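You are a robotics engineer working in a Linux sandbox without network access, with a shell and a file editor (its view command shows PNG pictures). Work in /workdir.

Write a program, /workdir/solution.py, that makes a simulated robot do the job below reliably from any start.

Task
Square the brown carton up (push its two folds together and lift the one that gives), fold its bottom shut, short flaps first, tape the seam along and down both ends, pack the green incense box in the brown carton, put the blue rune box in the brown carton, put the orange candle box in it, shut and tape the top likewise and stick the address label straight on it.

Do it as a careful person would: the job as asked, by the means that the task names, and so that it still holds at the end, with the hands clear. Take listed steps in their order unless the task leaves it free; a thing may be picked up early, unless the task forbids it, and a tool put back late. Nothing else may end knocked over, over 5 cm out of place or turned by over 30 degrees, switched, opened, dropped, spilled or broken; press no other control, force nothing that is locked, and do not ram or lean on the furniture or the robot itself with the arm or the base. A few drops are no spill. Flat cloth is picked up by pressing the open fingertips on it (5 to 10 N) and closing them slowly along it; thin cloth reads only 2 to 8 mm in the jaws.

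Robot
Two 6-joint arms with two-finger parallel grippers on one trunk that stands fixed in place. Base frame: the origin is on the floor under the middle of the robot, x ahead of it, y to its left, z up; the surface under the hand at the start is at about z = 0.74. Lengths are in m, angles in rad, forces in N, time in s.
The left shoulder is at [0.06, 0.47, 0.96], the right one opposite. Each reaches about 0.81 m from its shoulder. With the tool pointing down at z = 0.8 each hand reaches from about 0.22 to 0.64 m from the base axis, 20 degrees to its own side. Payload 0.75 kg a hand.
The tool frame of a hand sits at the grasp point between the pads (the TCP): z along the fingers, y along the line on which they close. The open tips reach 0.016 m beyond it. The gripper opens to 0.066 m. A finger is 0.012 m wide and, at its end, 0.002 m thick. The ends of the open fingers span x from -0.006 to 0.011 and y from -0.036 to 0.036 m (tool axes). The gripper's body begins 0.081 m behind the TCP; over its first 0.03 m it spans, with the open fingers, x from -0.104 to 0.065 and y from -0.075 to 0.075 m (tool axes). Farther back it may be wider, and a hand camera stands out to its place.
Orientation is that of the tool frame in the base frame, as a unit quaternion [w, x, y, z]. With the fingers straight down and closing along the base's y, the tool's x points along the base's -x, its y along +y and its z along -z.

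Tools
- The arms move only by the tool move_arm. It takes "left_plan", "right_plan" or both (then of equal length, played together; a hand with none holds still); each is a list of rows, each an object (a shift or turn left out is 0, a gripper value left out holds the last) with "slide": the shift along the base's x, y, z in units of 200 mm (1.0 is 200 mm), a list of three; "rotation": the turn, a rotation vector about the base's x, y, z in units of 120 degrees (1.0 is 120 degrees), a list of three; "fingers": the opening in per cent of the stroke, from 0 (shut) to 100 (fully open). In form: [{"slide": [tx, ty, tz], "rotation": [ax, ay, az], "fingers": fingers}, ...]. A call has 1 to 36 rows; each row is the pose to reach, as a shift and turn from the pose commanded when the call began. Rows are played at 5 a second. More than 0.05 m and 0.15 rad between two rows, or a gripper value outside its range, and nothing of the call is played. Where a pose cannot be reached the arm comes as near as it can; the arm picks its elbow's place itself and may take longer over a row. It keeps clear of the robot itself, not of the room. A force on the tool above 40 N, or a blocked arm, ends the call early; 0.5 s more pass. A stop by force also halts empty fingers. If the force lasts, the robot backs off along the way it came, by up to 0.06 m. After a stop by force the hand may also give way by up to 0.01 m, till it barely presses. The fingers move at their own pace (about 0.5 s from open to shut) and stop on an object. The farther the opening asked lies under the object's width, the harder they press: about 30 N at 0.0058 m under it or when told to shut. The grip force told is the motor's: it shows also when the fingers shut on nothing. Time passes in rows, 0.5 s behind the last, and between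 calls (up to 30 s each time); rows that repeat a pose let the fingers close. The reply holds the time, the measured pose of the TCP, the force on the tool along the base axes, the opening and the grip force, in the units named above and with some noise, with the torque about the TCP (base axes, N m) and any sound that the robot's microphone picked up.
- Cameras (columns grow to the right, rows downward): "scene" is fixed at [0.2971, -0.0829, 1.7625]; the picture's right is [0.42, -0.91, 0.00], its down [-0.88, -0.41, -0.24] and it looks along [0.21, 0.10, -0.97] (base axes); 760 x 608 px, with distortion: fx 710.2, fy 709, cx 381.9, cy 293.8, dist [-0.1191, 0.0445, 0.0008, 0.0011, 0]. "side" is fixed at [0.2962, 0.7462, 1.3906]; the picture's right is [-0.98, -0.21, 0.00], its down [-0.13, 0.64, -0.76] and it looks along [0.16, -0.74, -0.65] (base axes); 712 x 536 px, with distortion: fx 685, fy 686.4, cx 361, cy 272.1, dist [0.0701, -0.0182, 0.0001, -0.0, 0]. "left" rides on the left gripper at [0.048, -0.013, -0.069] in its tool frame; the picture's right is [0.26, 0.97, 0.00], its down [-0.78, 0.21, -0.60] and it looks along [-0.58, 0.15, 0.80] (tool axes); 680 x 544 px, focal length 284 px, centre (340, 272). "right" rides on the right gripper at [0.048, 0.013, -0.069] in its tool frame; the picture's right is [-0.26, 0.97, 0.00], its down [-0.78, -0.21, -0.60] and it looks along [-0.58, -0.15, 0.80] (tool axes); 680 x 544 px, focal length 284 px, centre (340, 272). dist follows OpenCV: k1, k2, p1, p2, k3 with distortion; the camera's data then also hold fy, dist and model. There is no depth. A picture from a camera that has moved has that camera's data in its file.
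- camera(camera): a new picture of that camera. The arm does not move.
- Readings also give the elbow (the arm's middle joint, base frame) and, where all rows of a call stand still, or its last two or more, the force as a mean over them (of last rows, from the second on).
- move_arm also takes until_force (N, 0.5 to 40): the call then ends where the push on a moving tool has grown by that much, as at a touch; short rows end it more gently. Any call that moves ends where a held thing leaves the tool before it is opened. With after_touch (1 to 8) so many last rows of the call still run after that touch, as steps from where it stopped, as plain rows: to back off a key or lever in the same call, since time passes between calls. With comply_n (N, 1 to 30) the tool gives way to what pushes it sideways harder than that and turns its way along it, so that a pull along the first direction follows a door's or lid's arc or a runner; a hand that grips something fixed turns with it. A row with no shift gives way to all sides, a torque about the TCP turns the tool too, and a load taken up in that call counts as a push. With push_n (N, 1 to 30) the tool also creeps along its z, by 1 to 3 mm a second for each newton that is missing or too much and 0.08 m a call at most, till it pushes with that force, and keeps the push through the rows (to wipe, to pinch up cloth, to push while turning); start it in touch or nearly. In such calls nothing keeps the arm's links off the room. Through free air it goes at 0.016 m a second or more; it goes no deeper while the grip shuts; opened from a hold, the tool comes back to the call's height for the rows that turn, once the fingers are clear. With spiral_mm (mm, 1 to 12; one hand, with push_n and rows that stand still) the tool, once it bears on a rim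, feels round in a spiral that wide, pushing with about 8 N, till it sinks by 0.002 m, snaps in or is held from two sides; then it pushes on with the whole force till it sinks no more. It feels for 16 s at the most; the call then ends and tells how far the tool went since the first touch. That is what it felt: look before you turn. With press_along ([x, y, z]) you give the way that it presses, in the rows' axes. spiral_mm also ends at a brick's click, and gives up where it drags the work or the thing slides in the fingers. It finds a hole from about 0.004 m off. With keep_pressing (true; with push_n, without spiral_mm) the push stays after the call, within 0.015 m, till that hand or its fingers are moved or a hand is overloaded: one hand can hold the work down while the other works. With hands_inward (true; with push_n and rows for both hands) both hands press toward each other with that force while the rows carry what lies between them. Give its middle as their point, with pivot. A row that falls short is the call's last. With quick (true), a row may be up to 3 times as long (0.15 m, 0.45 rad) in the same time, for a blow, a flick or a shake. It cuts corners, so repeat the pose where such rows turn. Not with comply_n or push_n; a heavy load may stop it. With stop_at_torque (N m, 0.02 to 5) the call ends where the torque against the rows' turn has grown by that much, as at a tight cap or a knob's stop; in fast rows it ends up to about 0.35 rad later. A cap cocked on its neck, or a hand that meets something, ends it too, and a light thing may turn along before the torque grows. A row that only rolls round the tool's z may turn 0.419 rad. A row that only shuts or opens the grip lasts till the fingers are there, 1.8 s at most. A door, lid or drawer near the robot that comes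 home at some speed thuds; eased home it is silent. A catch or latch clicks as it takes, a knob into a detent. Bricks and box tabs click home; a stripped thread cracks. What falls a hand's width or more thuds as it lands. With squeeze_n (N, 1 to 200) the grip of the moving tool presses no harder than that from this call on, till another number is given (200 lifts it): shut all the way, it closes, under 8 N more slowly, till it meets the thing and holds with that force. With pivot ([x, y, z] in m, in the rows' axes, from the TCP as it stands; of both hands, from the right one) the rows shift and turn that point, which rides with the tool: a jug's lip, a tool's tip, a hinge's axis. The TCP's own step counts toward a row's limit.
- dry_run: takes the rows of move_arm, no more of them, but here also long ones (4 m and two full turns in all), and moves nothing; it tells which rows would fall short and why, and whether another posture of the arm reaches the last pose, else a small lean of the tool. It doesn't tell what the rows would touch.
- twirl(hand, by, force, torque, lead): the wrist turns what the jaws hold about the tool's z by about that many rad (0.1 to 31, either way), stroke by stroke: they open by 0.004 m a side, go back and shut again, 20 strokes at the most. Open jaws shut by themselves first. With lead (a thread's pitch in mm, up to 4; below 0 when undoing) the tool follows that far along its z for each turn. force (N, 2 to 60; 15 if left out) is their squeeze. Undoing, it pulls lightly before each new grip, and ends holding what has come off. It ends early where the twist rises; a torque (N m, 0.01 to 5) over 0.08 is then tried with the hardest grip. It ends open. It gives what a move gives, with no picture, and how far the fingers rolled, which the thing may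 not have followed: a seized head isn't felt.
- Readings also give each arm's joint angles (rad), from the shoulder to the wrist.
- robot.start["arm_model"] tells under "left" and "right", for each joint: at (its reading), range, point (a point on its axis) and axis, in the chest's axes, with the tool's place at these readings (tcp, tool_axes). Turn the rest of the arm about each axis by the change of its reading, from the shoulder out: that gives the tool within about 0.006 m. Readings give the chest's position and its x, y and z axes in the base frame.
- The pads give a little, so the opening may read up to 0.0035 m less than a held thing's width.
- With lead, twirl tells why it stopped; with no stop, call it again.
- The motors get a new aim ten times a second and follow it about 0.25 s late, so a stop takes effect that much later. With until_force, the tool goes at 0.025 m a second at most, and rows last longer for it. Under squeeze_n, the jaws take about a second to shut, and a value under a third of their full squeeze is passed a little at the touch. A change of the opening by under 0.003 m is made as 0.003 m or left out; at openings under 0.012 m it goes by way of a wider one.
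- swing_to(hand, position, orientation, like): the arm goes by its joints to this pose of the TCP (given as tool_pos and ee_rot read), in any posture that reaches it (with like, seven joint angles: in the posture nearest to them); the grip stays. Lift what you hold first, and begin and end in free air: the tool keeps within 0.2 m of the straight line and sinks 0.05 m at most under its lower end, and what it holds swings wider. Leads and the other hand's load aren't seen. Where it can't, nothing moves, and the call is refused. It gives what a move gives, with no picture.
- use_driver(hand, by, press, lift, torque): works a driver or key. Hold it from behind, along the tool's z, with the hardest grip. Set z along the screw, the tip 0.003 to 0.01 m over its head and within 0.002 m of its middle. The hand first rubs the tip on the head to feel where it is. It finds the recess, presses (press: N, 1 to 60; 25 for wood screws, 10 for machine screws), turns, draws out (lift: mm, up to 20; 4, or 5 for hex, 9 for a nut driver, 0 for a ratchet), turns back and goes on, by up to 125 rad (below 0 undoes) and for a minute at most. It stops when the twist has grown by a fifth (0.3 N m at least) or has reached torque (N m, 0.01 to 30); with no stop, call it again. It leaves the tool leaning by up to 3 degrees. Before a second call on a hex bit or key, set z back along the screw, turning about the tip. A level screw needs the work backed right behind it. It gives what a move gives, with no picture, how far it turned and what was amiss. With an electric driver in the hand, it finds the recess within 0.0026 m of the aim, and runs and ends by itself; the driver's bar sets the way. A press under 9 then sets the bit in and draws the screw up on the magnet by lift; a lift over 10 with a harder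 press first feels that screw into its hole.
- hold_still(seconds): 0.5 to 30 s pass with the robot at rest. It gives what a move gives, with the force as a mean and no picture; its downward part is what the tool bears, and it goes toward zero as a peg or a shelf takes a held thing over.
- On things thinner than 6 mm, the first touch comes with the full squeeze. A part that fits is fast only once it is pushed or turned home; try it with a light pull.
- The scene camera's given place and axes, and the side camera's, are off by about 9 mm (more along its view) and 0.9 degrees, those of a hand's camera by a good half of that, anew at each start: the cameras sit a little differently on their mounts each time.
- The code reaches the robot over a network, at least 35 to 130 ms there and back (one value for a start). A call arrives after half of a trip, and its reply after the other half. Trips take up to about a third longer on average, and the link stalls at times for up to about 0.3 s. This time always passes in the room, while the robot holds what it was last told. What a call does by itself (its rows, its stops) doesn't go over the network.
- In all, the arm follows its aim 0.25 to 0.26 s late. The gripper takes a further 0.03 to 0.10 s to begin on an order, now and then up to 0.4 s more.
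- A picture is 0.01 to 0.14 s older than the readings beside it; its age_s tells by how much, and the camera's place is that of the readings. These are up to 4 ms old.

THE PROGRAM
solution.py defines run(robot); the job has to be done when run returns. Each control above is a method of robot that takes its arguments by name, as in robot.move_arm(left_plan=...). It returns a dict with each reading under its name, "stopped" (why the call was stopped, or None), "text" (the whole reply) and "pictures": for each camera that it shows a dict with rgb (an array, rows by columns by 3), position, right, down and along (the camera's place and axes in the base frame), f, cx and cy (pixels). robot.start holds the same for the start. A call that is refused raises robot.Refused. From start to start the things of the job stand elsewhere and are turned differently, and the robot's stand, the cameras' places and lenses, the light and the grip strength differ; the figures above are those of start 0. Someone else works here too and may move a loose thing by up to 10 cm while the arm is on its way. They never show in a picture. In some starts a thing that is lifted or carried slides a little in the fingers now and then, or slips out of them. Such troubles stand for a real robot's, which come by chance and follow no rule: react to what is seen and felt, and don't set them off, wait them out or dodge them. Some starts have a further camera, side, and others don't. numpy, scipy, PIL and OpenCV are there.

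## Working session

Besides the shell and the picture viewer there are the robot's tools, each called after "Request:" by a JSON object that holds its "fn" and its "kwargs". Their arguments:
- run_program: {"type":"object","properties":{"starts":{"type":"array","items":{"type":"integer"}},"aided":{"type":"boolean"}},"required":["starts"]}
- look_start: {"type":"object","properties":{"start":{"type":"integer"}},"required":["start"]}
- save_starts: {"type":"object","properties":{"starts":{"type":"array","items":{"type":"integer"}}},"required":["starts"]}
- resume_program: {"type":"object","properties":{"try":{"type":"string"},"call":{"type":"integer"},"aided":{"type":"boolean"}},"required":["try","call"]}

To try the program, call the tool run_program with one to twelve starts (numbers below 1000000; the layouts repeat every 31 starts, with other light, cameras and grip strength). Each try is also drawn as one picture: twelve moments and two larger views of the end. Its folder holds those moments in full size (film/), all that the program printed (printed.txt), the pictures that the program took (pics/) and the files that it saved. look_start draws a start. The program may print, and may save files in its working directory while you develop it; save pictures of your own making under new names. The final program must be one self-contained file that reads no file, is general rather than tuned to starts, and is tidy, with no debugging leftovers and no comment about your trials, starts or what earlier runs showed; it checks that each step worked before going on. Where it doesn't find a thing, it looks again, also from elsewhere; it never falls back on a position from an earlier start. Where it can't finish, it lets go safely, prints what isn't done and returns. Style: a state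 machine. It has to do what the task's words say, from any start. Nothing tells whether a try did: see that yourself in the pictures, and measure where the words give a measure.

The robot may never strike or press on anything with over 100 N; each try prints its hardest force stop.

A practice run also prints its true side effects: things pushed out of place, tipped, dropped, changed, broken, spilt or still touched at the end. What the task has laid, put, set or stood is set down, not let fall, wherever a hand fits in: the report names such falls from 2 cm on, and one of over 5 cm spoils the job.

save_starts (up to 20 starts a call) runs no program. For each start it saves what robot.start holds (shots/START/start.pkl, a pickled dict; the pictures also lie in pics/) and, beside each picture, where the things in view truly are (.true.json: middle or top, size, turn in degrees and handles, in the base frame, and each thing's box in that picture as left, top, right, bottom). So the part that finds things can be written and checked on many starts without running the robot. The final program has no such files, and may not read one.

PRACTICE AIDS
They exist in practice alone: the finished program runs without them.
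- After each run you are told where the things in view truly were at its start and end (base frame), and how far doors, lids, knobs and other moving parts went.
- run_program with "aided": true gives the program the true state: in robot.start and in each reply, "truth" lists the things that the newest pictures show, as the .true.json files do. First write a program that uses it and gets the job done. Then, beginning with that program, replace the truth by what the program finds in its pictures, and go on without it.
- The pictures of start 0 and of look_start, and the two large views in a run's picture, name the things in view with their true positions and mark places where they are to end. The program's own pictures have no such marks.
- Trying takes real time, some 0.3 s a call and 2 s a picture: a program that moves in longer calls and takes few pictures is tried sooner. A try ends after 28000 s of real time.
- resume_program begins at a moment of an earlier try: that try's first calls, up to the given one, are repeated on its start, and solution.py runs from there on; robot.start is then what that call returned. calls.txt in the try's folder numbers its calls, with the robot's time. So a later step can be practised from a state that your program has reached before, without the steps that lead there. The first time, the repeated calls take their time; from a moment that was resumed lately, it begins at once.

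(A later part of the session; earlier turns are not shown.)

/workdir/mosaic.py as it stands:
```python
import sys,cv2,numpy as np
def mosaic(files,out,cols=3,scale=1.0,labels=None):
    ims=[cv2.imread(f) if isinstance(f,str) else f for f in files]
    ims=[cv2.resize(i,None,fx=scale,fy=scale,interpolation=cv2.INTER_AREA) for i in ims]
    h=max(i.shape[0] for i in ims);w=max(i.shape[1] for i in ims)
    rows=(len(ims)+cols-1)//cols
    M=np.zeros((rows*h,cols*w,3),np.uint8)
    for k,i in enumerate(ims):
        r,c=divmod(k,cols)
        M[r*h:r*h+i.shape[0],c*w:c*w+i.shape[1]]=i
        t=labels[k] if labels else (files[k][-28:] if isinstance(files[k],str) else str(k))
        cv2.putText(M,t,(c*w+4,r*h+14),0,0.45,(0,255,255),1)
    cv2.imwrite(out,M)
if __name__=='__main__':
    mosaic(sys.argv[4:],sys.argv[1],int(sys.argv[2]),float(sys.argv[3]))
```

```bash
cd /workdir; ls runs | tail -12; cat runs/078*/log.txt | cut -c1-200 | head -70; cat t17.py; ls v | head -80
```

```text
071_start42
071_start6
072_start33
073_start33
073_start42
073_start6
073_start62
074_start42
075_start42
076_start42
077_start42
078_start42
  #510 swing_to was refused: it found no way there; nothing moved
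slope 95
push0.0 car(-3,-72,-52)-31 F[ 0.5 -1.3 -0.6] w19.5 read(-131,2,-51) off(1,10,1) 
push2.0 car(-3,-72,-52)-31 F[3.1 0.3 0.3] w19.5 read(-131,2,-51) off(1,9,1) 
push4.0 car(-3,-72,-52)-31 F[4.7 0.2 0.7] w19.8 read(-129,2,-50) off(-1,8,1) 
push5.0 car(-3,-72,-52)-31 F[5.1 1.3 0.4] w20.0 read(-124,-0,-49) off(-8,9,3) rip
climb ['', '', '', '', 'r', '', 'r', '']
top car(-3,-72,-52)-31 F[ 3.  -1.7 -1.5] w20.8 read(-114,-2,-4) off(-16,7,1) 
off car(-3,-72,-52)-31 F[0.3 0.4 0.2] w19.5 read(-99,1,24) off(-2,0,0) 
land car(-3,-72,-52)-31 F[ 0.2 -0.4 -0.9] w19.5 read(-99,-0,18) off(-0,3,1) 
press ['', '', 'r', '', '']
pressed car(-3,-72,-52)-31 F[ 0.9  1.7 -9.2] w19.5 read(-100,1,14) off(-1,2,0) 
run ['', 'r', 'r', '', 'r', '']
lift ['', '', '', '', '', '', 'SNAP', '']
slope 120
push0.0 car(-3,-72,-52)-31 F[-0.1 -2.6  0.2] w19.5 read(-130,3,-53) off(-1,4,2) 
push2.0 car(-3,-72,-52)-31 F[ 2.9  0.  -1. ] w19.5 read(-129,1,-51) off(-0,2,2) 
push4.0 car(-3,-72,-52)-31 F[ 4.5 -0.7 -1.3] w19.5 read(-128,1,-51) off(-4,3,0) rip
climb ['', '', '', 'SNAPr', '', '', '', '']
top car(-3,-71,-52)-31 F[ 3.2 -1.1 -1.9] w20.5 read(-119,-1,-4) off(-13,1,-4) 
off car(-3,-71,-52)-31 F[0.3 1.  0.8] w19.5 read(-98,0,21) off(-2,1,1) 
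land car(-3,-71,-52)-31 F[-0.4 -1.2 -0.5] w19.5 read(-99,-1,15) off(-3,1,0) 
press ['', 'r', '', '', '']
pressed car(-3,-71,-52)-31 F[  0.3   0.6 -10.4] w19.5 read(-99,-1,14) off(0,-2,-0) 
run ['', 'r', '', 'r', 'r', '']
lift ['', '', '', '', '', '', '', 'SNAP']
slope 138
push0.0 car(-3,-71,-52)-31 F[ 0.7  0.1 -0.3] w19.5 read(-129,0,-52) off(-2,1,1) 
push2.0 car(-3,-71,-52)-31 F[ 3.1  1.3 -0.9] w19.5 read(-128,-0,-51) off(-4,1,1) 
push3.0 car(-3,-71,-52)-31 F[ 3.7  0.4 -1.7] w19.5 read(-127,-0,-49) off(-6,1,0) rip
climb ['', '', '', '', '', '', '', '']
top car(-3,-71,-52)-31 F[ 3.  -1.1 -2. ] w19.8 read(-124,-0,-2) off(-8,4,-2) 
off car(-3,-71,-52)-31 F[0.6 2.3 0.3] w19.2 read(-97,-0,21) off(-2,3,1) 
land car(-3,-71,-52)-31 F[0.4 1.5 0.5] w19.2 read(-98,-2,16) off(-3,4,0) 
press ['', 'SNAPr', '', '', '']
pressed car(-3,-71,-52)-31 F[ 1.8  5.3 -9.7] w19.2 read(-99,-2,14) off(-2,4,-0) 
run ['', 'r', '', 'r', 'r', '']
lift ['', '', '', '', '', '', 'SNAP', '']
calls 648 cpu 3
exec(open('/workdir/off.py').read().split("if __name__")[0])
j=Ideal(6); j.survey(); j.things.remove(j.gun); c=j.carton; c.expect(skew=(90,0),**{n:(90,0) for n in c.FLAPS}); arm=j.right
def path(top,grasp,low,S):
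    def at(x,z,s): return Step(top@Pose((x,0,z),Rx(rad(-90))@Rz(rad(180-s)))@grasp.inv())
    return [at(-0.15,0.03,92),at(-0.146,-0.045,S),at(-0.12,-0.045,S),at(-0.12,0,S),at(-0.12,0.026,100),at(-0.1,0.015,92),at(0,0.015,88),at(0.054,0.015,60),at(0.116,0.015,45),at(0.139,0.002,low),at(0.115,-0.045,low),at(0.126,-0.045,60),at(0.17,0.07,65)]
def lim(q):
    m=np.c_[q-RANGE[:,0],RANGE[:,1]-q,np.abs(q[:,4])-STRAIGHT_WRIST]; i,k=np.unravel_index(m.argmin(),m.shape); return f'{"l h s".split()[k//6]}{k%6}'
for x,y,h in around((0.42,0.45),(-0.09,-0.05,-0.01),(112,122,132,142)):
    out=[]
    for shut in (False,True):
      for lean in (-22,-15,-8,0,7):
        g=gun_grip(lean).inv(); arm.carry(j.gun,g); c.bottom_shut=shut; c.stand(); c.put(flat_pose(x,y,rad(h))); s='   -   '
        for low in (5,10,15,20,25,32):
            w=best_way(arm,lambda:path(c.top,g,low,135),[()],j.room(arm,0.02,moving=[c]),least=0.006)
            if w and w.ease>0.03: s='%2d/%02d%s'%(low,w.ease*100,lim(w.postures)); break
        out.append(s)
      out.append('|')
    print(x,'%5.2f'%y,h,*out)
for n in range(31):
    j=Ideal(n); j.survey(); j.carton.expect(skew=(90,0)); j.carton.stand(); x=max(0.43,j.edge+0.08)
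    print(n,'%.2f'%min([y for y in np.r_[-0.14:0.05:0.01] if j.swept_room([flat_pose(x,y,rad(125))])>0.004] or [9]),end='; ')
007_start37_cams.pkl
007_start6_cams.pkl
008_start0_cams.pkl
008_start16_cams.pkl
008_start20_cams.pkl
e.py
lay.png
lay0.pkl
lay1.pkl
lay10.pkl
lay11.pkl
lay12.pkl
lay13.pkl
lay14.pkl
lay15.pkl
lay16.pkl
lay17.pkl
lay18.pkl
lay19.pkl
lay2.pkl
lay20.pkl
lay21.pkl
lay22.pkl
lay23.pkl
lay24.pkl
lay25.pkl
lay26.pkl
lay27.pkl
lay28.pkl
lay29.pkl
lay3.pkl
lay30.pkl
lay4.pkl
lay5.pkl
lay6.pkl
lay7.pkl
lay8.pkl
lay9.pkl
m.png
m1.png
m2.png
o.py
o1.txt
o2.txt
res.py
tx.py
ty.py
x.py
x1.py
z.png
```

```bash
cd /workdir; cat p/c_sight.py; cat core.py ck.py
```

```text
# ------------------------------------------------------------------ sight

# Colours as hue (degrees) with its tolerance and a range of strength, in log ratios against neutral grey.
COLOURS = {"card": (54, 26, 0.2, 0.75), "tape": (58, 22, 0.62, 2.0), "orange": (57, 18, 0.85, 3.0),
           "red": (8, 22, 0.55, 3.0), "blue": (-112, 35, 0.35, 3.0), "green": (140, 25, 0.62, 3.0)}
SHADES = {"white": (1.26, 9), "grey": (0.65, 1.45), "dark": (-1, 0.76)}        # lightness against the table's


def soft(value, width):
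    """0 well below zero, 1 well above."""
    return np.clip(0.5 + value / width, 0, 1)


class Camera:
    """A camera, and what is learnt about how it truly sits on its mount."""

    def __init__(self, name, arm=None):
        self.name, self.arm = name, arm
        scale = 0.55 if arm else 1.0
        self.error = Guess(np.zeros(6), vec(0.006, 0.006, 0.01, 0.011, 0.011, 0.011) * scale)
        self.mount = None


class View:
    """One picture, with the arms' readings at its time."""

    def __init__(self, camera, picture, arms):
        self.camera, self.readings = camera, {arm: (arm.read, arm.width) for arm in arms}
        u, _, v = np.linalg.svd(np.column_stack([picture["right"], picture["down"], picture["along"]]))
        self.mount = Pose(picture["position"], u @ v)
        if camera.arm:
            camera.mount = self.mount = camera.arm.told.fk(camera.arm.read).inv() @ self.mount
        self.focal, self.centre = vec(picture["f"], picture.get("fy", picture["f"])), vec(picture["cx"], picture["cy"])
        self.dist = picture.get("dist", np.zeros(5))
        self.rgb = cv2.GaussianBlur(np.asarray(picture["rgb"], np.float32), (0, 0), 0.6)
        self.size = vec(self.rgb.shape[1], self.rgb.shape[0])
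        self.light = self.rgb.max(axis=2) / 255
        tint = -np.diff(np.log(cv2.GaussianBlur(self.rgb, (0, 0), 0.7) + 4), axis=2)
        greyish = (np.abs(tint - (0.05, 0.13)) < (0.11, 0.22)).all(axis=2) & (self.light > 0.3) & (self.light < 0.95)
        plenty = greyish.sum() > 3000
        tint -= np.median(tint[greyish], axis=0) if plenty else np.float32((0.06, 0.12))
        self.light /= np.percentile(self.light[greyish], 40) if plenty else 0.5
        self.strength, self.hue = cv2.cartToPolar(tint[..., 0].copy(), tint[..., 1].copy(), angleInDegrees=True)
        self.masks = {}

    def guesses(self):
        arm = self.camera.arm
        return [self.camera.error] + ([arm.offsets, arm.mounting] if arm else [])

    @property
    def pose(self):
        arm, pose = self.camera.arm, self.mount @ self.camera.error.pose
        return arm.fk(self.readings[arm][0] + arm.offsets.value) @ pose if arm else pose

    def mask(self, colour):
        """How well each pixel has that colour, from 0 to 1."""
        if colour not in self.masks:
            if colour in COLOURS:
                hue, tolerance, low, high = COLOURS[colour]
                fits = (soft(tolerance - np.abs(wrap(self.hue - hue, 360)), 12) * soft(self.strength - low, 0.12)
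                        * soft(high - self.strength, 0.2) * soft(self.light - 0.34, 0.16))
            else:
                low, high = SHADES[colour]
                fits = (soft(self.light - low, 0.14) * soft(high - self.light, 0.14)
                        * soft((0.4 if colour == "dark" else 0.17) - self.strength, 0.1))
            self.masks[colour] = fits.astype(np.float32)
        return self.masks[colour]

    def project(self, points, pose=None):
        """Pixels of points; what is behind the camera or far to its side lands far outside the picture."""
        pose = pose or self.pose
        local = (points - pose.p) @ pose.R
        xy = local[..., :2] / np.maximum(local[..., 2:], 1e-4)
        x, y, (k1, k2, p1, p2, k3) = xy[..., 0], xy[..., 1], self.dist
        r = np.minimum(x * x + y * y, 1.3 * ((self.size / 2 / self.focal) ** 2).sum())
        gain = 1 + r * (k1 + r * (k2 + r * k3))
        bent = np.stack([x * gain + 2 * p1 * x * y + p2 * (r + 2 * x * x),
                         y * gain + 2 * p2 * x * y + p1 * (r + 2 * y * y)], -1)
        return np.clip(bent * self.focal + self.centre, -1e4, 1e4)

    def shows(self, points, pose=None):
        """Which points are in the picture and not hidden by the arms."""
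        pose = pose or self.pose
        pixels = self.project(points, pose)
        free = ((pixels > 4) & (pixels < self.size - 5)).all(-1)
        rays, reach = unit(points - pose.p), np.linalg.norm(points - pose.p, axis=-1)
        for arm, (read, width) in self.readings.items():
            middles, radii = arm.cover((read + arm.offsets.value)[None], width)
            own = arm is self.camera.arm
            middles = middles[0] - (self.pose @ self.camera.error.pose.inv() if own else pose).p
            room = (middles ** 2).sum(1) - (radii + (0.002 if own else 0.006)) ** 2
            along = rays[free] @ middles[room > 2e-4].T
            free[free] = ((along < np.sqrt(room[room > 2e-4])) | (along > reach[free][:, None])).all(1)
        return free

    @staticmethod
    def sample(image, pixels):
        return cv2.remap(image, pixels.astype(np.float32), None, cv2.INTER_LINEAR, borderMode=cv2.BORDER_REPLICATE)


class Outline:
    """Points on the edges of a thing that should show in a view, and where the picture has them."""

    def __init__(self, view, thing, others=(), parts=None, step=0.008):
        self.view, self.thing = view, thing
        solids, pose = thing.solids(), view.pose
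        parts = [i for i, solid in enumerate(solids) if solid.colour] if parts is None else parts
        edges = [solids[i].edges(step) for i in parts]
        self.part = np.repeat(parts, [len(points) for points, _ in edges])
        self.local = np.vstack([points for points, _ in edges])
        along = np.vstack([directions @ solids[i].pose.R.T for i, (_, directions) in zip(parts, edges)])
        points = self.points(solids)
        solids = solids + list(others)

        def cast(targets):
            hits = [solid.hit(pose.p, unit(targets - pose.p)) for solid in solids]
            first, index = np.argmin([depth for depth, _ in hits], axis=0), np.arange(len(targets))
            return (np.array([depth for depth, _ in hits])[first, index], np.array([n for _, n in hits])[first, index],
                    first)

        reach = np.linalg.norm(points - pose.p, axis=1)
        seen = view.shows(points, pose) & (cast(points)[0] > reach - 0.0015)
        self.keep(seen)
        points, along, reach = points[seen], along[seen], reach[seen]
        aside = unit(np.cross(points - pose.p, along)) * (reach * 1.2 / view.focal[0])[:, None]
        (depth_a, normal_a, solid_a), (depth_b, normal_b, solid_b) = cast(points + aside), cast(points - aside)
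        colours, own = np.array([str(solid.colour) for solid in solids]), len(solids) - len(others)
        mine_a, mine_b = [np.isfinite(depth) & (first < own) & (colours[first] == colours[self.part])
                          for depth, first in ((depth_a, solid_a), (depth_b, solid_b))]
        step_in_depth = np.abs(np.minimum(depth_a, 9) - np.minimum(depth_b, 9)) > 0.012
        real = (mine_a != mine_b) | (mine_a & (step_in_depth | (np.abs((normal_a * normal_b).sum(1)) < 0.9)))
        self.keep(real)
        self.pixels, self.rim = view.project(points[real], pose), (mine_a != mine_b)[real]
        tangent = unit(view.project(points[real] + along[real] * 0.001, pose) - self.pixels)
        self.normal = tangent[:, ::-1] * (1, -1)
        outward = view.project((points + aside * np.where(mine_a, -1, 1)[:, None])[real], pose) - self.pixels
        self.normal *= np.sign((self.normal * outward).sum(1))[:, None]
        self.colour, self.zoom = colours[self.part], np.maximum(1, view.focal[0] / 950 / reach[real])
        self.offset = self.clarity = np.zeros(len(self.pixels))

    def keep(self, which):
        self.part, self.local = self.part[which], self.local[which]

    def points(self, solids):
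        R, p = np.array([solid.pose.R for solid in solids]), np.array([solid.pose.p for solid in solids])
        return (R[self.part] @ self.local[..., None])[..., 0] + p[self.part]

    def match(self, reach):
        """Look across each edge for a step that has the thing's colour on its inner side.

        The reach either way is in pixels or, where the edge is near the camera, in millimetres.
        """
        if not len(self.pixels):
            return self
        reach = reach * self.zoom[:, None]
        steps = np.arange(-math.ceil(reach.max()) - 3, math.ceil(reach.max()) + 4)
        line = self.pixels[:, None] + self.normal[:, None] * steps[:, None]
        side = (self.normal[:, ::-1] * (1, -1))[:, None]
        profile = sum(View.sample(self.view.rgb, line + side * shift) for shift in (-1.5, 0, 1.5)) / 3
        change = profile[:, 2:] - profile[:, :-2]
        grey = change.mean(axis=2, keepdims=True)
        edge = np.sqrt(grey[..., 0] ** 2 + 2.5 * ((change - grey) ** 2).sum(axis=2))
        member = np.zeros(line.shape[:2])
        for colour in set(self.colour):
            member[self.colour == colour] = View.sample(self.view.mask(colour), line[self.colour == colour])
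        inner, outer, here = member[:, :-6], member[:, 6:], edge[:, 2:-2]
        gate = np.where(self.rim[:, None], (0.1 + 0.9 * inner) * (1 - 0.7 * outer), 0.1 + 0.5 * np.maximum(inner, outer))
        peak = (here >= edge[:, 1:-3]) & (here >= edge[:, 3:-1])
        merit = peak * gate * here / (here + 10) * np.exp(-0.5 * (steps[3:-3] / reach) ** 2) * (abs(steps[3:-3]) < reach + 1)
        best, index = merit.argmax(1), np.arange(len(merit))
        before, top, after = (edge[index, best + k] for k in (1, 2, 3))
        self.offset = steps[3:-3][best] + np.clip(0.5 * (after - before) / (2 * top - before - after + 1e-6), -0.5, 0.5)
        self.offset, self.clarity = self.offset / self.zoom, soft(merit[index, best] - 0.14, 0.14)
        return self

    def misses(self, points):
        return ((self.view.project(points) - self.pixels) * self.normal).sum(1) / self.zoom - self.offset


def solids_of(things, but=None):
    return [solid for thing in things if thing is not but for solid in thing.solids()]


def fit(sought, views, things, reaches, calibrate=False):
    """Adjust the sought things till their edges lie on those in the pictures, looking ever less far for these.

    The other things may hide parts of them. To calibrate is to adjust the arms and cameras along with them.
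    """
    guesses = dict.fromkeys(guess for owner in sought + (views if calibrate else []) for guess in owner.guesses())
    sightings = list(itertools.product(views, sought))
    free = [(guess, i) for guess in guesses for i in np.flatnonzero(guess.spread)]
    spread = np.array([guess.spread[i] for guess, i in free])
    for reach in reaches:
        others = {thing: solids_of(things, thing) for thing in sought}
        outlines = [Outline(view, thing, others[thing]).match(reach) for view, thing in sightings]
        outlines = [outline for outline in outlines if len(outline.pixels) > 5]
        sightings = [(outline.view, outline.thing) for outline in outlines]
        if not outlines:
            return
        trust = np.concatenate([o.clarity * (o.rim | (reach <= 6)) / (1 + len(o.pixels) / 60) for o in outlines])

        points = [outline.points(outline.thing.solids()) for outline in outlines]
        errors, columns = [outline.misses(p) for outline, p in zip(outlines, points)], []
        for guess, i in free:
            guess.value[i] += guess.spread[i] * 1e-3
            moved = {thing: thing.solids() for thing in {o.thing for o in outlines} if guess in thing.guesses()}
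            columns.append(np.concatenate([o.misses(o.points(moved[o.thing])) if o.thing in moved else
                                           o.misses(p) if guess in o.view.guesses() else error
                                           for o, p, error in zip(outlines, points, errors)]))
            guess.value[i] -= guess.spread[i] * 1e-3
        error, move = np.concatenate(errors), np.zeros(len(free))
        J = (np.array(columns) - error).T * 1e3
        stray = np.array([guess.value[i] - guess.expected[i] for guess, i in free]) / spread
        for scale in np.geomspace(reach, max(0.7, reach / 5), 6):
            weight = trust / (1 + ((error + J @ move) / scale) ** 2) ** 2 / max(1.0, reach / 3) ** 2
            move = -np.linalg.solve(J.T @ (J * weight[:, None]) + np.eye(len(free)), J.T @ (weight * error) + stray)
        for (guess, i), change in zip(free, move * spread):
            guess.value[i] += change


def agreement(thing, views, things, parts=None):
    """The share of a thing's rim, as it should show in these views, that the pictures bear out."""
    outlines = [Outline(view, thing, solids_of(things, thing), parts).match(3) for view in views]
    borne_out = sum((outline.clarity * outline.rim * (np.abs(outline.offset) < 3)).sum() for outline in outlines)
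    return borne_out / max(sum(outline.rim.sum() for outline in outlines), 20)


def showing(thing, views, things, parts=None):
    """A score for comparing guesses: it grows with each edge point that is found and falls with each that is not."""
    outlines = [Outline(view, thing, solids_of(things, thing), parts).match(5) for view in views]
    return sum(((o.clarity * np.exp(-(o.offset / 6) ** 2) - 0.35) * (0.6 + 0.4 * o.rim)).sum() for o in outlines)


def from_above(view, middle, half, z, cell):
    """The points of a level square, rows along x and columns along y, and their pixels."""
    ticks = np.arange(-round(half / cell), round(half / cell) + 1) * cell
    points = np.stack(np.broadcast_arrays(middle[0] + ticks[:, None], middle[1] + ticks, z), -1)
    return points, view.project(points)


def table_edge(view, cell=0.005):
    """How far ahead of the robot the grey of the table begins."""
    points, pixels = from_above(view, (0.3, 0), 0.6, TABLE, cell)
    grey, shown = View.sample(view.mask("grey"), pixels), view.shows(points)
    rise = ((grey[4:] - grey[:-4]) * shown[4:] * shown[:-4]).sum(1)
    ahead = points[2:-2, 0, 0]
    return ahead[np.argmax(np.convolve(rise, np.ones(3), "same") * (ahead > 0.17) * (ahead < 0.43))]


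def candidates(thing, view, around, reach, yaws, others, edge, count=3, cell=0.004):
    """Ground poses within reach of a point at which the thing's colours best cover those of the picture.

    What other solids cover, or lies off the table's edge, counts neither way.
    """
    solids = [solid.placed(thing.rest) for solid in thing.shape() if solid.colour]
    corners = [solid.corners() for solid in solids]
    pivot = np.vstack(corners).mean(0) * (1, 1, 0)
    level, eye = np.vstack(corners)[:, 2].mean(), view.pose.p
    size = max(np.linalg.norm((points - pivot)[:, :2], axis=1).max() for points in corners) * 1.4 + 0.03
    points, pixels = from_above(view, around, reach + size, level, cell)
    free = np.ones(view.light.shape, np.uint8)
    for solid in others:
        cv2.fillConvexPoly(free, cv2.convexHull(np.int32(view.project(solid.corners()))), 0)
    on_table = points[..., 0] + (points[..., 0] - eye[0]) * (level - TABLE) / (eye[2] - level) > edge
    shown = view.shows(points) * on_table * View.sample(free, pixels)
    side, colours = 2 * round(size / cell) + 1, [solid.colour for solid in solids]
    maps = {colour: (shown * (2 * View.sample(view.mask(colour), pixels) - 1)).astype(np.float32) for colour in colours}
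    scores = []
    for yaw in yaws:
        stamp = np.zeros((side, side), np.uint8)
        for k in np.argsort([points[:, 2].max() for points in corners]):
            placed = (corners[k] - pivot) @ Rz(yaw).T + (around[0], around[1], 0)
            cast = eye + (placed - eye) * ((level - eye[2]) / (placed[:, 2:] - eye[2]))
            hull = cv2.convexHull(np.int32(((cast[:, :2] - around[:2]) / cell + side // 2)[:, ::-1] * 8))
            cv2.fillConvexPoly(stamp, hull, list(maps).index(colours[k]) + 1, shift=3)
        ring = (cv2.dilate(stamp, np.ones((7, 7), np.uint8)) > 0) & (stamp == 0)
        score = 0
        for k, image in enumerate(maps.values()):
            inside = stamp == k + 1
            kernel = (inside - 0.5 * ring * inside.sum() / ring.sum()) / np.count_nonzero(stamp)
            score = score + cv2.matchTemplate(image, kernel.astype(np.float32), cv2.TM_CCORR) / 1.5
        scores.append(score)
    scores, found = np.array(scores), []
    offsets = (np.arange(scores.shape[1]) - scores.shape[1] // 2) * cell
    for _ in range(count):
        k, i, j = np.unravel_index(scores.argmax(), scores.shape)
        ground = flat_pose(around[0] + offsets[i], around[1] + offsets[j], yaws[k]) @ Pose(-pivot)
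        found.append((float(scores[k, i, j]), ground))
        alike = np.abs(wrap(np.asarray(yaws) - yaws[k], thing.symmetry)) < 0.4
        scores[alike, max(0, i - 8):i + 9, max(0, j - 8):j + 9] = -9
    return found
"""offline loader of the program's parts"""
import glob,json,pickle,sys,os,time
for _f in sorted(glob.glob('/workdir/p/[a-y]_*.py')): exec(compile(open(_f).read(),_f,'exec'))
from mosaic import mosaic
np.set_printoptions(precision=4, suppress=True, linewidth=170)
class Still:
    class Refused(Exception): pass
    def __init__(s,start): s.start=start
def shot(n): return pickle.load(open(f'/workdir/shots/{n}/start.pkl','rb'))
def truth(s):
    th={}
    for f in glob.glob(f'/workdir/shots/{s}/pics/*.true.json'):
        for t in json.load(open(f))['things']: th[t['name']]=t
    return th
def draw(view,things,scale=1,reach=2,others=None):
    im=np.clip(view.rgb[...,::-1],0,255); im=(255*(im/255.)**0.8).astype('u1').copy()
    im=cv2.resize(im,None,fx=scale,fy=scale,interpolation=cv2.INTER_CUBIC)
    for t in things:
        o=Outline(view,t,solids_of(others or things,t)).match(reach)
        for p,c,r in zip(o.pixels,o.clarity,o.rim):
            cv2.circle(im,tuple(np.int32((p+0.5)*scale*8-4)),8,((0,255,0) if r else (255,255,0)) if c>0.5 else (0,0,255),-1,shift=3)
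    return im
def pic(f):
    d=json.load(open(f[:-4]+'.json')); d['rgb']=cv2.imread(f)[...,::-1].copy()
    for k in('position','right','down','along','dist'):
        if k in d: d[k]=np.array(d[k],float)
    return d
def replay(d,cls=None,upto=10**9):
    start,rec=pickle.load(open(d+'/rec.pkl','rb'))[:2]; start=dict(start,pictures={c:pic(f'{d}/pics/000_{c}.png') for c in('left','right','scene')})
    b=(cls or Cell)(Still(start)); views=[]; files=[f for f in sorted(glob.glob(d+'/pics/*.png'),key=lambda f:int(f.split('/')[-1].split('_')[0])) if '/000_' not in f]; T={t['name']:t for t in start.get('truth',[])}
    for i,(name,cam,r) in enumerate(rec[:upto]):
        if 'left_tool_pos' in r:
            for a in b.arms: a.take(r)
        if name=='camera':
            views.append(View({'scene':b.scene,'left':b.left.camera,'right':b.right.camera}[cam],pic(files[len(views)]),b.arms)); views[-1].call=i+1; views[-1].truth={t['name']:t for t in r.get('truth',[])}
        for t in r.get('truth',[]): T.setdefault(t['name'],t)
    return b,views,T
def tground(t,turn=0): return flat_pose(t['centre'][0],t['centre'][1],rad(t['yaw']+turn))
DATA=['runs/063_start6']+sorted(glob.glob('runs/064_*'))
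def log(*a): pass
def mm(v): return '(' + ','.join('%.0f' % (x * 1e3) for x in v) + ')'
def st(a): return ''
"""load a checkpoint offline"""
exec(open('/workdir/core.py').read())
import io,__main__
def load(run,call):
    f=glob.glob(f'/workdir/runs/{run}*/ck_{call:04d}_*.pkl')[0]
    j=Job(Still(shot(6)))
    class U(pickle.Unpickler):
        def persistent_load(s,n): return j.robot if n=='robot' else globals()[n]
    n,d,T,S=U(open(f,'rb')).load(); j.__dict__.update(d); j.T=T; return j
def views_of(j,run,calls):
    """the pictures of these calls as views, with j's calibration"""
    d=glob.glob(f'/workdir/runs/{run}*')[0]; start,rec=pickle.load(open(d+'/rec.pkl','rb')); out=[]
    files=[f for f in sorted(glob.glob(d+'/pics/*.png'),key=lambda f:int(f.split('/')[-1].split('_')[0])) if '/000_' not in f]
    base=min(int(os.path.basename(f)[3:7]) for f in glob.glob(d+'/ck_*.pkl')); n=sum(r[0]=='camera' and bool(r[2]) for r in rec); files=files[len(files)-n:]; k=0
    if 'left_tool_pos' in start:
        for a in j.arms: a.take(start)
    for i,(name,cam,r) in enumerate(rec[:max(calls)-base]):
        if 'left_tool_pos' in r:
            for a in j.arms: a.take(r)
        if name=='camera' and r:
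            if base+i+1 in calls: v=View({'scene':j.scene,'side':Camera('side'),'left':j.left.camera,'right':j.right.camera}[cam],pic(files[k]),j.arms); v.truth={t['name']:t for t in r.get('truth',[])}; v.file=files[k]; out.append(v)
            k+=1
    return out
```

```bash
cd /workdir; cat t14.py; echo ------; cat t15.py; echo ------; cat t16.py; echo -----; cat ed.py; cat t13.py; cat runs/077*/log.txt | cut -c1-160 | head -60
```

```text
exec(open('/workdir/ck.py').read())
exec(open('/workdir/p/z_dbg.py').read().split("_call = Body.call")[0].replace("open('log.txt', 'w')","open('/dev/null','w')"))
src=open('/workdir/p/z_dbg.py').read(); exec(src[src.index('def tground'):src.index('def report')])
def showing(thing,views,others,parts=None):
    outlines = [Outline(view, thing, others, parts).match(5) for view in views]
    return sum(((o.clarity * np.exp(-(o.offset / 6) ** 2) - 0.35) * (0.6 + 0.4 * o.rim)).sum() for o in outlines)
for r,c,k in (('071_start6',186,199),('071_start33',186,194),('071_start42',218,232)):
    j=load(r,c); V=views_of(j,r,[k,k+1,k+2]); a=j.right
    TRUTH.clear(); 
    for v in V: _see({'truth':list(v.truth.values())})
    P=true_carton(99)[0]; t=TRUTH['red tape gun']
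    j.track(j.carton,V,CLOSELY,(8,4,2))
    for name,vs in (('L',V[:1]),('R',V[1:2]),('S',V[2:]),('RS',V[1:]),('LS',V[::2]),('LRS',V)):
        held=Thing('g',j.gun.parts,a.grasp); pin=Pose((0.003,0,-0.024)); sc=[]
        angles=np.radians(np.r_[-30:31:3])
        for an in angles:
            held.put(a.pose@pin@Pose(R=Ry(an))@pin.inv()); sc.append(showing(held,vs,solids_of(j.things)))
        an=angles[np.argmax(sc)]; held.put(a.pose@pin@Pose(R=Ry(an))@pin.inv(),(0.006,0.003,0.006,0.025,0.06,0.025)); fit([held],vs,j.things,(8,4,2))
        M=j.carton.middle.inv()@held.pose
        dc=M@vec(-0.141,0.05,0)-P.inv()@vec(*t['centre']); dh=M@vec(-0.235,0.032,0)-P.inv()@vec(*t['handles'][0])
        print(r,name,'scan %.0f'%deg(an),np.sort(sc)[::-1][[0,3]].round(0),(held.shift.value*[1e3,1e3,1e3,57,57,57]).round(1),'ag',[round(float(agreement(held,[v],j.things)),2) for v in V],'dc',mm(dc),'dh',mm(dh),'roller',mm(dc+(dc-dh)*1.5))
------
exec(open('/workdir/ck.py').read())
for r,c,c2 in (('071_start33',211,213),('071_start42',247,249)):
    j=load(r,c); a=j.right; print('from',a.goal)
    way=j.gun_way(j.gun_home,[a.grasp]); print('to',way.postures[-1])
    k=load(r,c2); print('at',k.right.read,'goal',k.right.goal, k.right.pose.p)
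    j.play=lambda plans,opening=None: [ (print(' play',len(p),p[-1][0]),setattr(x,'goal',p[-1][0])) for x,p in plans.items()]
    j.swing=lambda x,q:(print(' swing',q,x.fk(q).p),setattr(x,'goal',q))
    j.carry_gun(way.postures[-1])
------
exec(open('/workdir/ck.py').read())
ims=[]
for r,c0,c1 in (('073_start42',240,247),('073_start33',234,241),('073_start33',442,449)):
    j=load(r,c1); V=views_of(j,r,list(range(c0+1,c1+1))); print([v.file[-13:] for v in V])
    print(j.tape_shows(V[-1:]).round(2)[-6:])
    ims.append(np.vstack([draw(V[0],[]),draw(V[-1],[])]))
cv2.imwrite('v/m.png',cv2.resize(np.hstack(ims),None,fx=0.75,fy=0.75,interpolation=cv2.INTER_AREA))
-----
def sub(f,a,b):
    f='/workdir/p/'+[x for x in __import__('os').listdir('/workdir/p') if x.startswith(f)][0]
    s=open(f).read(); assert s.count(a)==1,(f,a,s.count(a)); open(f,'w').write(s.replace(a,b))
def between(f,a,b,new):
    """replace from the start of a up to the start of b"""
    f='/workdir/p/'+[x for x in __import__('os').listdir('/workdir/p') if x.startswith(f)][0]
    s=open(f).read(); assert s.count(a)==1,(f,a,s.count(a)); i=s.index(a); j=s.index(b,i+1) if b else len(s); open(f,'w').write(s[:i]+new+s[j:])
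exec(open('/workdir/ck.py').read())
import sys
def trace(run,c0,a,b):
    j=load(run,c0); d=glob.glob(f'runs/{run}*')[0]; rec=pickle.load(open(d+'/rec.pkl','rb'))[1]
    base=min(int(os.path.basename(f)[3:7]) for f in glob.glob(d+'/ck_*.pkl'))
    for i in range(a,b+1):
        n,c,r=rec[i-1-base]
        if 'left_tool_pos' not in r: continue
        for x in j.arms: x.take(r)
        T={t['name']:t for t in r.get('truth',[])}; top=j.carton.top; U=top.inv()
        g=T.get('red tape gun'); cw=T.get('brown carton')
        s=f"{i} car{cw and mm(U@vec(*cw['centre']))} {cw and cw['yaw']} FR{np.round(top.R.T@r['right_wrist_force'])} w{r['right_gripper_width']*1e3:.1f} f{r['right_finger_force']:.0f} roller(read){mm((U@j.right.pose@j.right.grasp).p)}"
        if g:
            M=j.right.pose@j.right.grasp; dc,dh=U.R@(vec(*g['centre'])-M@vec(-0.141,0.05,0)),U.R@(vec(*g['handles'][0])-M@vec(-0.235,0.032,0))
            s+=f" true-read c{mm(dc)} h{mm(dh)} roller{mm(dc+(dc-dh)*1.5)}"
        print(s,r.get('heard') or '')
if __name__=='__main__': trace(sys.argv[1],*map(int,sys.argv[2:]))
way (-10,) 0.00195166570137828
grip lean-10 h(-44,-5,1) w20.0 tilt0 liveTrue
arc lean6 h(-41,-4,-11) w20.0 tilt16 liveTrue
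arc lean24 h(-32,-4,-25) w19.8 tilt33 liveTrue
arc lean30 h(-27,-3,-30) w19.8 tilt39 liveTrue
arc lean31 h(-28,-2,-30) w19.8 tilt40 liveTrue
lift lean31 h(-27,-2,-31) w19.8 tilt40 liveTrue
lift lean30 h(-28,-2,-29) w19.8 tilt40 liveTrue
level lean32 h(-27,-1,-35) w19.5 tilt15 liveTrue
level lean32 h(-27,-1,-36) w19.5 tilt15 liveTrue
tape way 0.06719378426778333 0.04
poised lean32 h(-22,-7,-33) w19.5 tilt89 liveTrue
cf0.91 w0.84 cf0.96 rg0.58/-31(-3,-1,-1)
low car(-2,-72,-52)-39 F[-0.1 -0.5  4. ] w19.5 read(-148,1,-50) off(1,9,2) 
push0 car(-2,-72,-52)-39 F[ 0.4 -0.1  1.5] w19.5 read(-129,1,-53) off(0,10,-0) 
push1.5 car(-2,-72,-52)-39 F[2.2 1.  1.3] w19.5 read(-129,1,-53) off(-2,9,0) 
push3 car(-2,-72,-52)-39 F[ 3.4  3.  -2.6] w19.8 read(-122,-1,-52) off(-7,8,3) 
push4.5 car(-2,-72,-52)-39 F[ 4.1  1.4 -0.4] w19.8 read(-120,-1,-52) off(-10,9,2) 
push6 car(-2,-72,-52)-39 F[ 5.8  2.8 -1.6] w20.0 read(-119,-2,-51) off(-11,8,3) rip
push8 car(-2,-72,-52)-39 F[ 6.5  2.  -2.1] w20.8 read(-110,-4,-50) off(-18,8,4) 
push10 car(-2,-72,-52)-39 F[ 7.5  4.2 -0.5] w22.1 read(-102,-6,-49) off(-29,7,3) 
climb-0.035 car(-2,-72,-52)-39 F[ 2.7 -2.6 -2.7] w22.6 read(-98,-4,-37) off(-32,7,5) snap, rip
climb-0.018 car(-2,-72,-52)-39 F[ 2.6 -2.9 -2.3] w22.6 read(-98,-3,-22) off(-33,8,3) rip
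climb0 car(-2,-72,-52)-39 F[ 2.8 -1.6 -3.6] w22.6 read(-98,-5,-1) off(-33,8,5) rip
up car(-2,-72,-52)-39 F[-0.3  0.7  0.7] w19.8 read(-103,-0,24) off(-11,3,1) 
land car(-2,-72,-52)-39 F[ 2.5  4.8 -5.9] w19.8 read(-114,3,10) off(-9,2,-0) rip
top car(-2,-72,-52)-39 F[ 6.8 -3.5 -9.3] w25.0 read(-81,15,-2) off(-45,0,13) rip
top car(110,-87,-52)-53 F[1.8 0.8 3. ] w19.2 read(12,13,-4) off(-6,6,-3) 
brace car(110,-87,-52)-53 F[1.8 0.7 1.9] w19.2 read(12,13,-5) off(-6,8,-3) 
top car(184,-89,-39)-55 F[ 4.5 -2.2 -3.6] w19.2 read(88,8,5) off(-9,10,1) snap
edge car(186,-91,-39)-54 F[ 1.4 -2.7 -7.5] w20.0 read(122,-5,17) off(-10,27,12) 
push0 car(186,-91,-39)-54 F[ 0.4 -4.1 -7.3] w20.3 read(117,-2,11) off(-10,30,14) 
push2 car(186,-91,-39)-54 F[-1.5 -0.6 -6. ] w20.3 read(116,-4,12) off(-10,32,14) 
push4 car(186,-91,-39)-54 F[-3.  -0.8 -6.7] w19.8 read(113,-5,15) off(-8,31,9) 
push6 car(185,-92,-39)-54 F[ 0.4  1.4 -1.8] w18.7 read(90,-3,10) off(-4,36,-0) 
push8 car(185,-92,-39)-54 F[ 0.3  2.5 -0.6] w18.7 read(82,-4,11) off(-3,35,-8) 
desc-0.02 car(185,-92,-39)-54 F[ 2.3  0.5 -3.6] w18.7 read(75,-5,2) off(-0,42,-3) 
desc-0.035 car(185,-92,-39)-54 F[ 2.3 -0.8 -6.3] w19.0 read(72,-7,-5) off(-1,48,3) 
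desc-0.05 car(185,-92,-39)-54 F[ 2.4 -1.3 -7.5] w20.0 read(71,-7,-16) off(-3,52,13) 
ease car(187,-92,-39)-53 F[ 7.8 -0.7 -4.6] w22.1 read(83,-5,-28) off(-8,51,29) 
out car(189,-93,-39)-53 F[ 6.1 -2.3 -3. ] w22.9 read(126,-3,-21) off(-24,55,32) 
up car(188,-94,-39)-53 F[ 0.8 -2.  -1.1] w18.5 read(166,1,55) off(7,63,-1) 
lean16 h(-22,-8,-23) w18.5 tilt74 liveTrue
over lean40 h(-9,-3,-33) w18.2 tilt49 liveTrue
arc lean40 h(-10,-3,-33) w18.2 tilt49 liveTrue
arc lean40 h(-9,-3,-32) w18.2 tilt49 liveTrue
arc lean27 h(-16,-5,-28) w18.2 tilt35 liveTrue
arc lean10 h(-23,-5,-19) w18.5 tilt19 liveTrue
arc lean-5 h(-26,-6,-12) w18.2 tilt6 liveTrue
Traceback (most recent call last):
  File "solution.py", line 2402, in run
    try: (OPT['hook'] or Job.run)(j)
         ~~~~~~~~~~~~~~~~~~~~~~~~^^^
  File "solution.py", line 2476, in <lambda>
    OPT['hook']=lambda j: trial(j,180,55,-0.188,30)
                          ~~~~~^^^^^^^^^^^^^^^^^^^^
  File "solution.py", line 2475, in trial
    j.release(arm,0.04); j.follow({arm:steps[:1]}); j.things.append(gun); j.rest(arm); j.seam_is_taped(); log(*NOTES,TRUTH['red tape gun']['centre'],j.gun_home@
                                                                                       ~~~~~~~~~~~~~~~^^
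  File "solution.py", line 2038, in seam_is_taped
```

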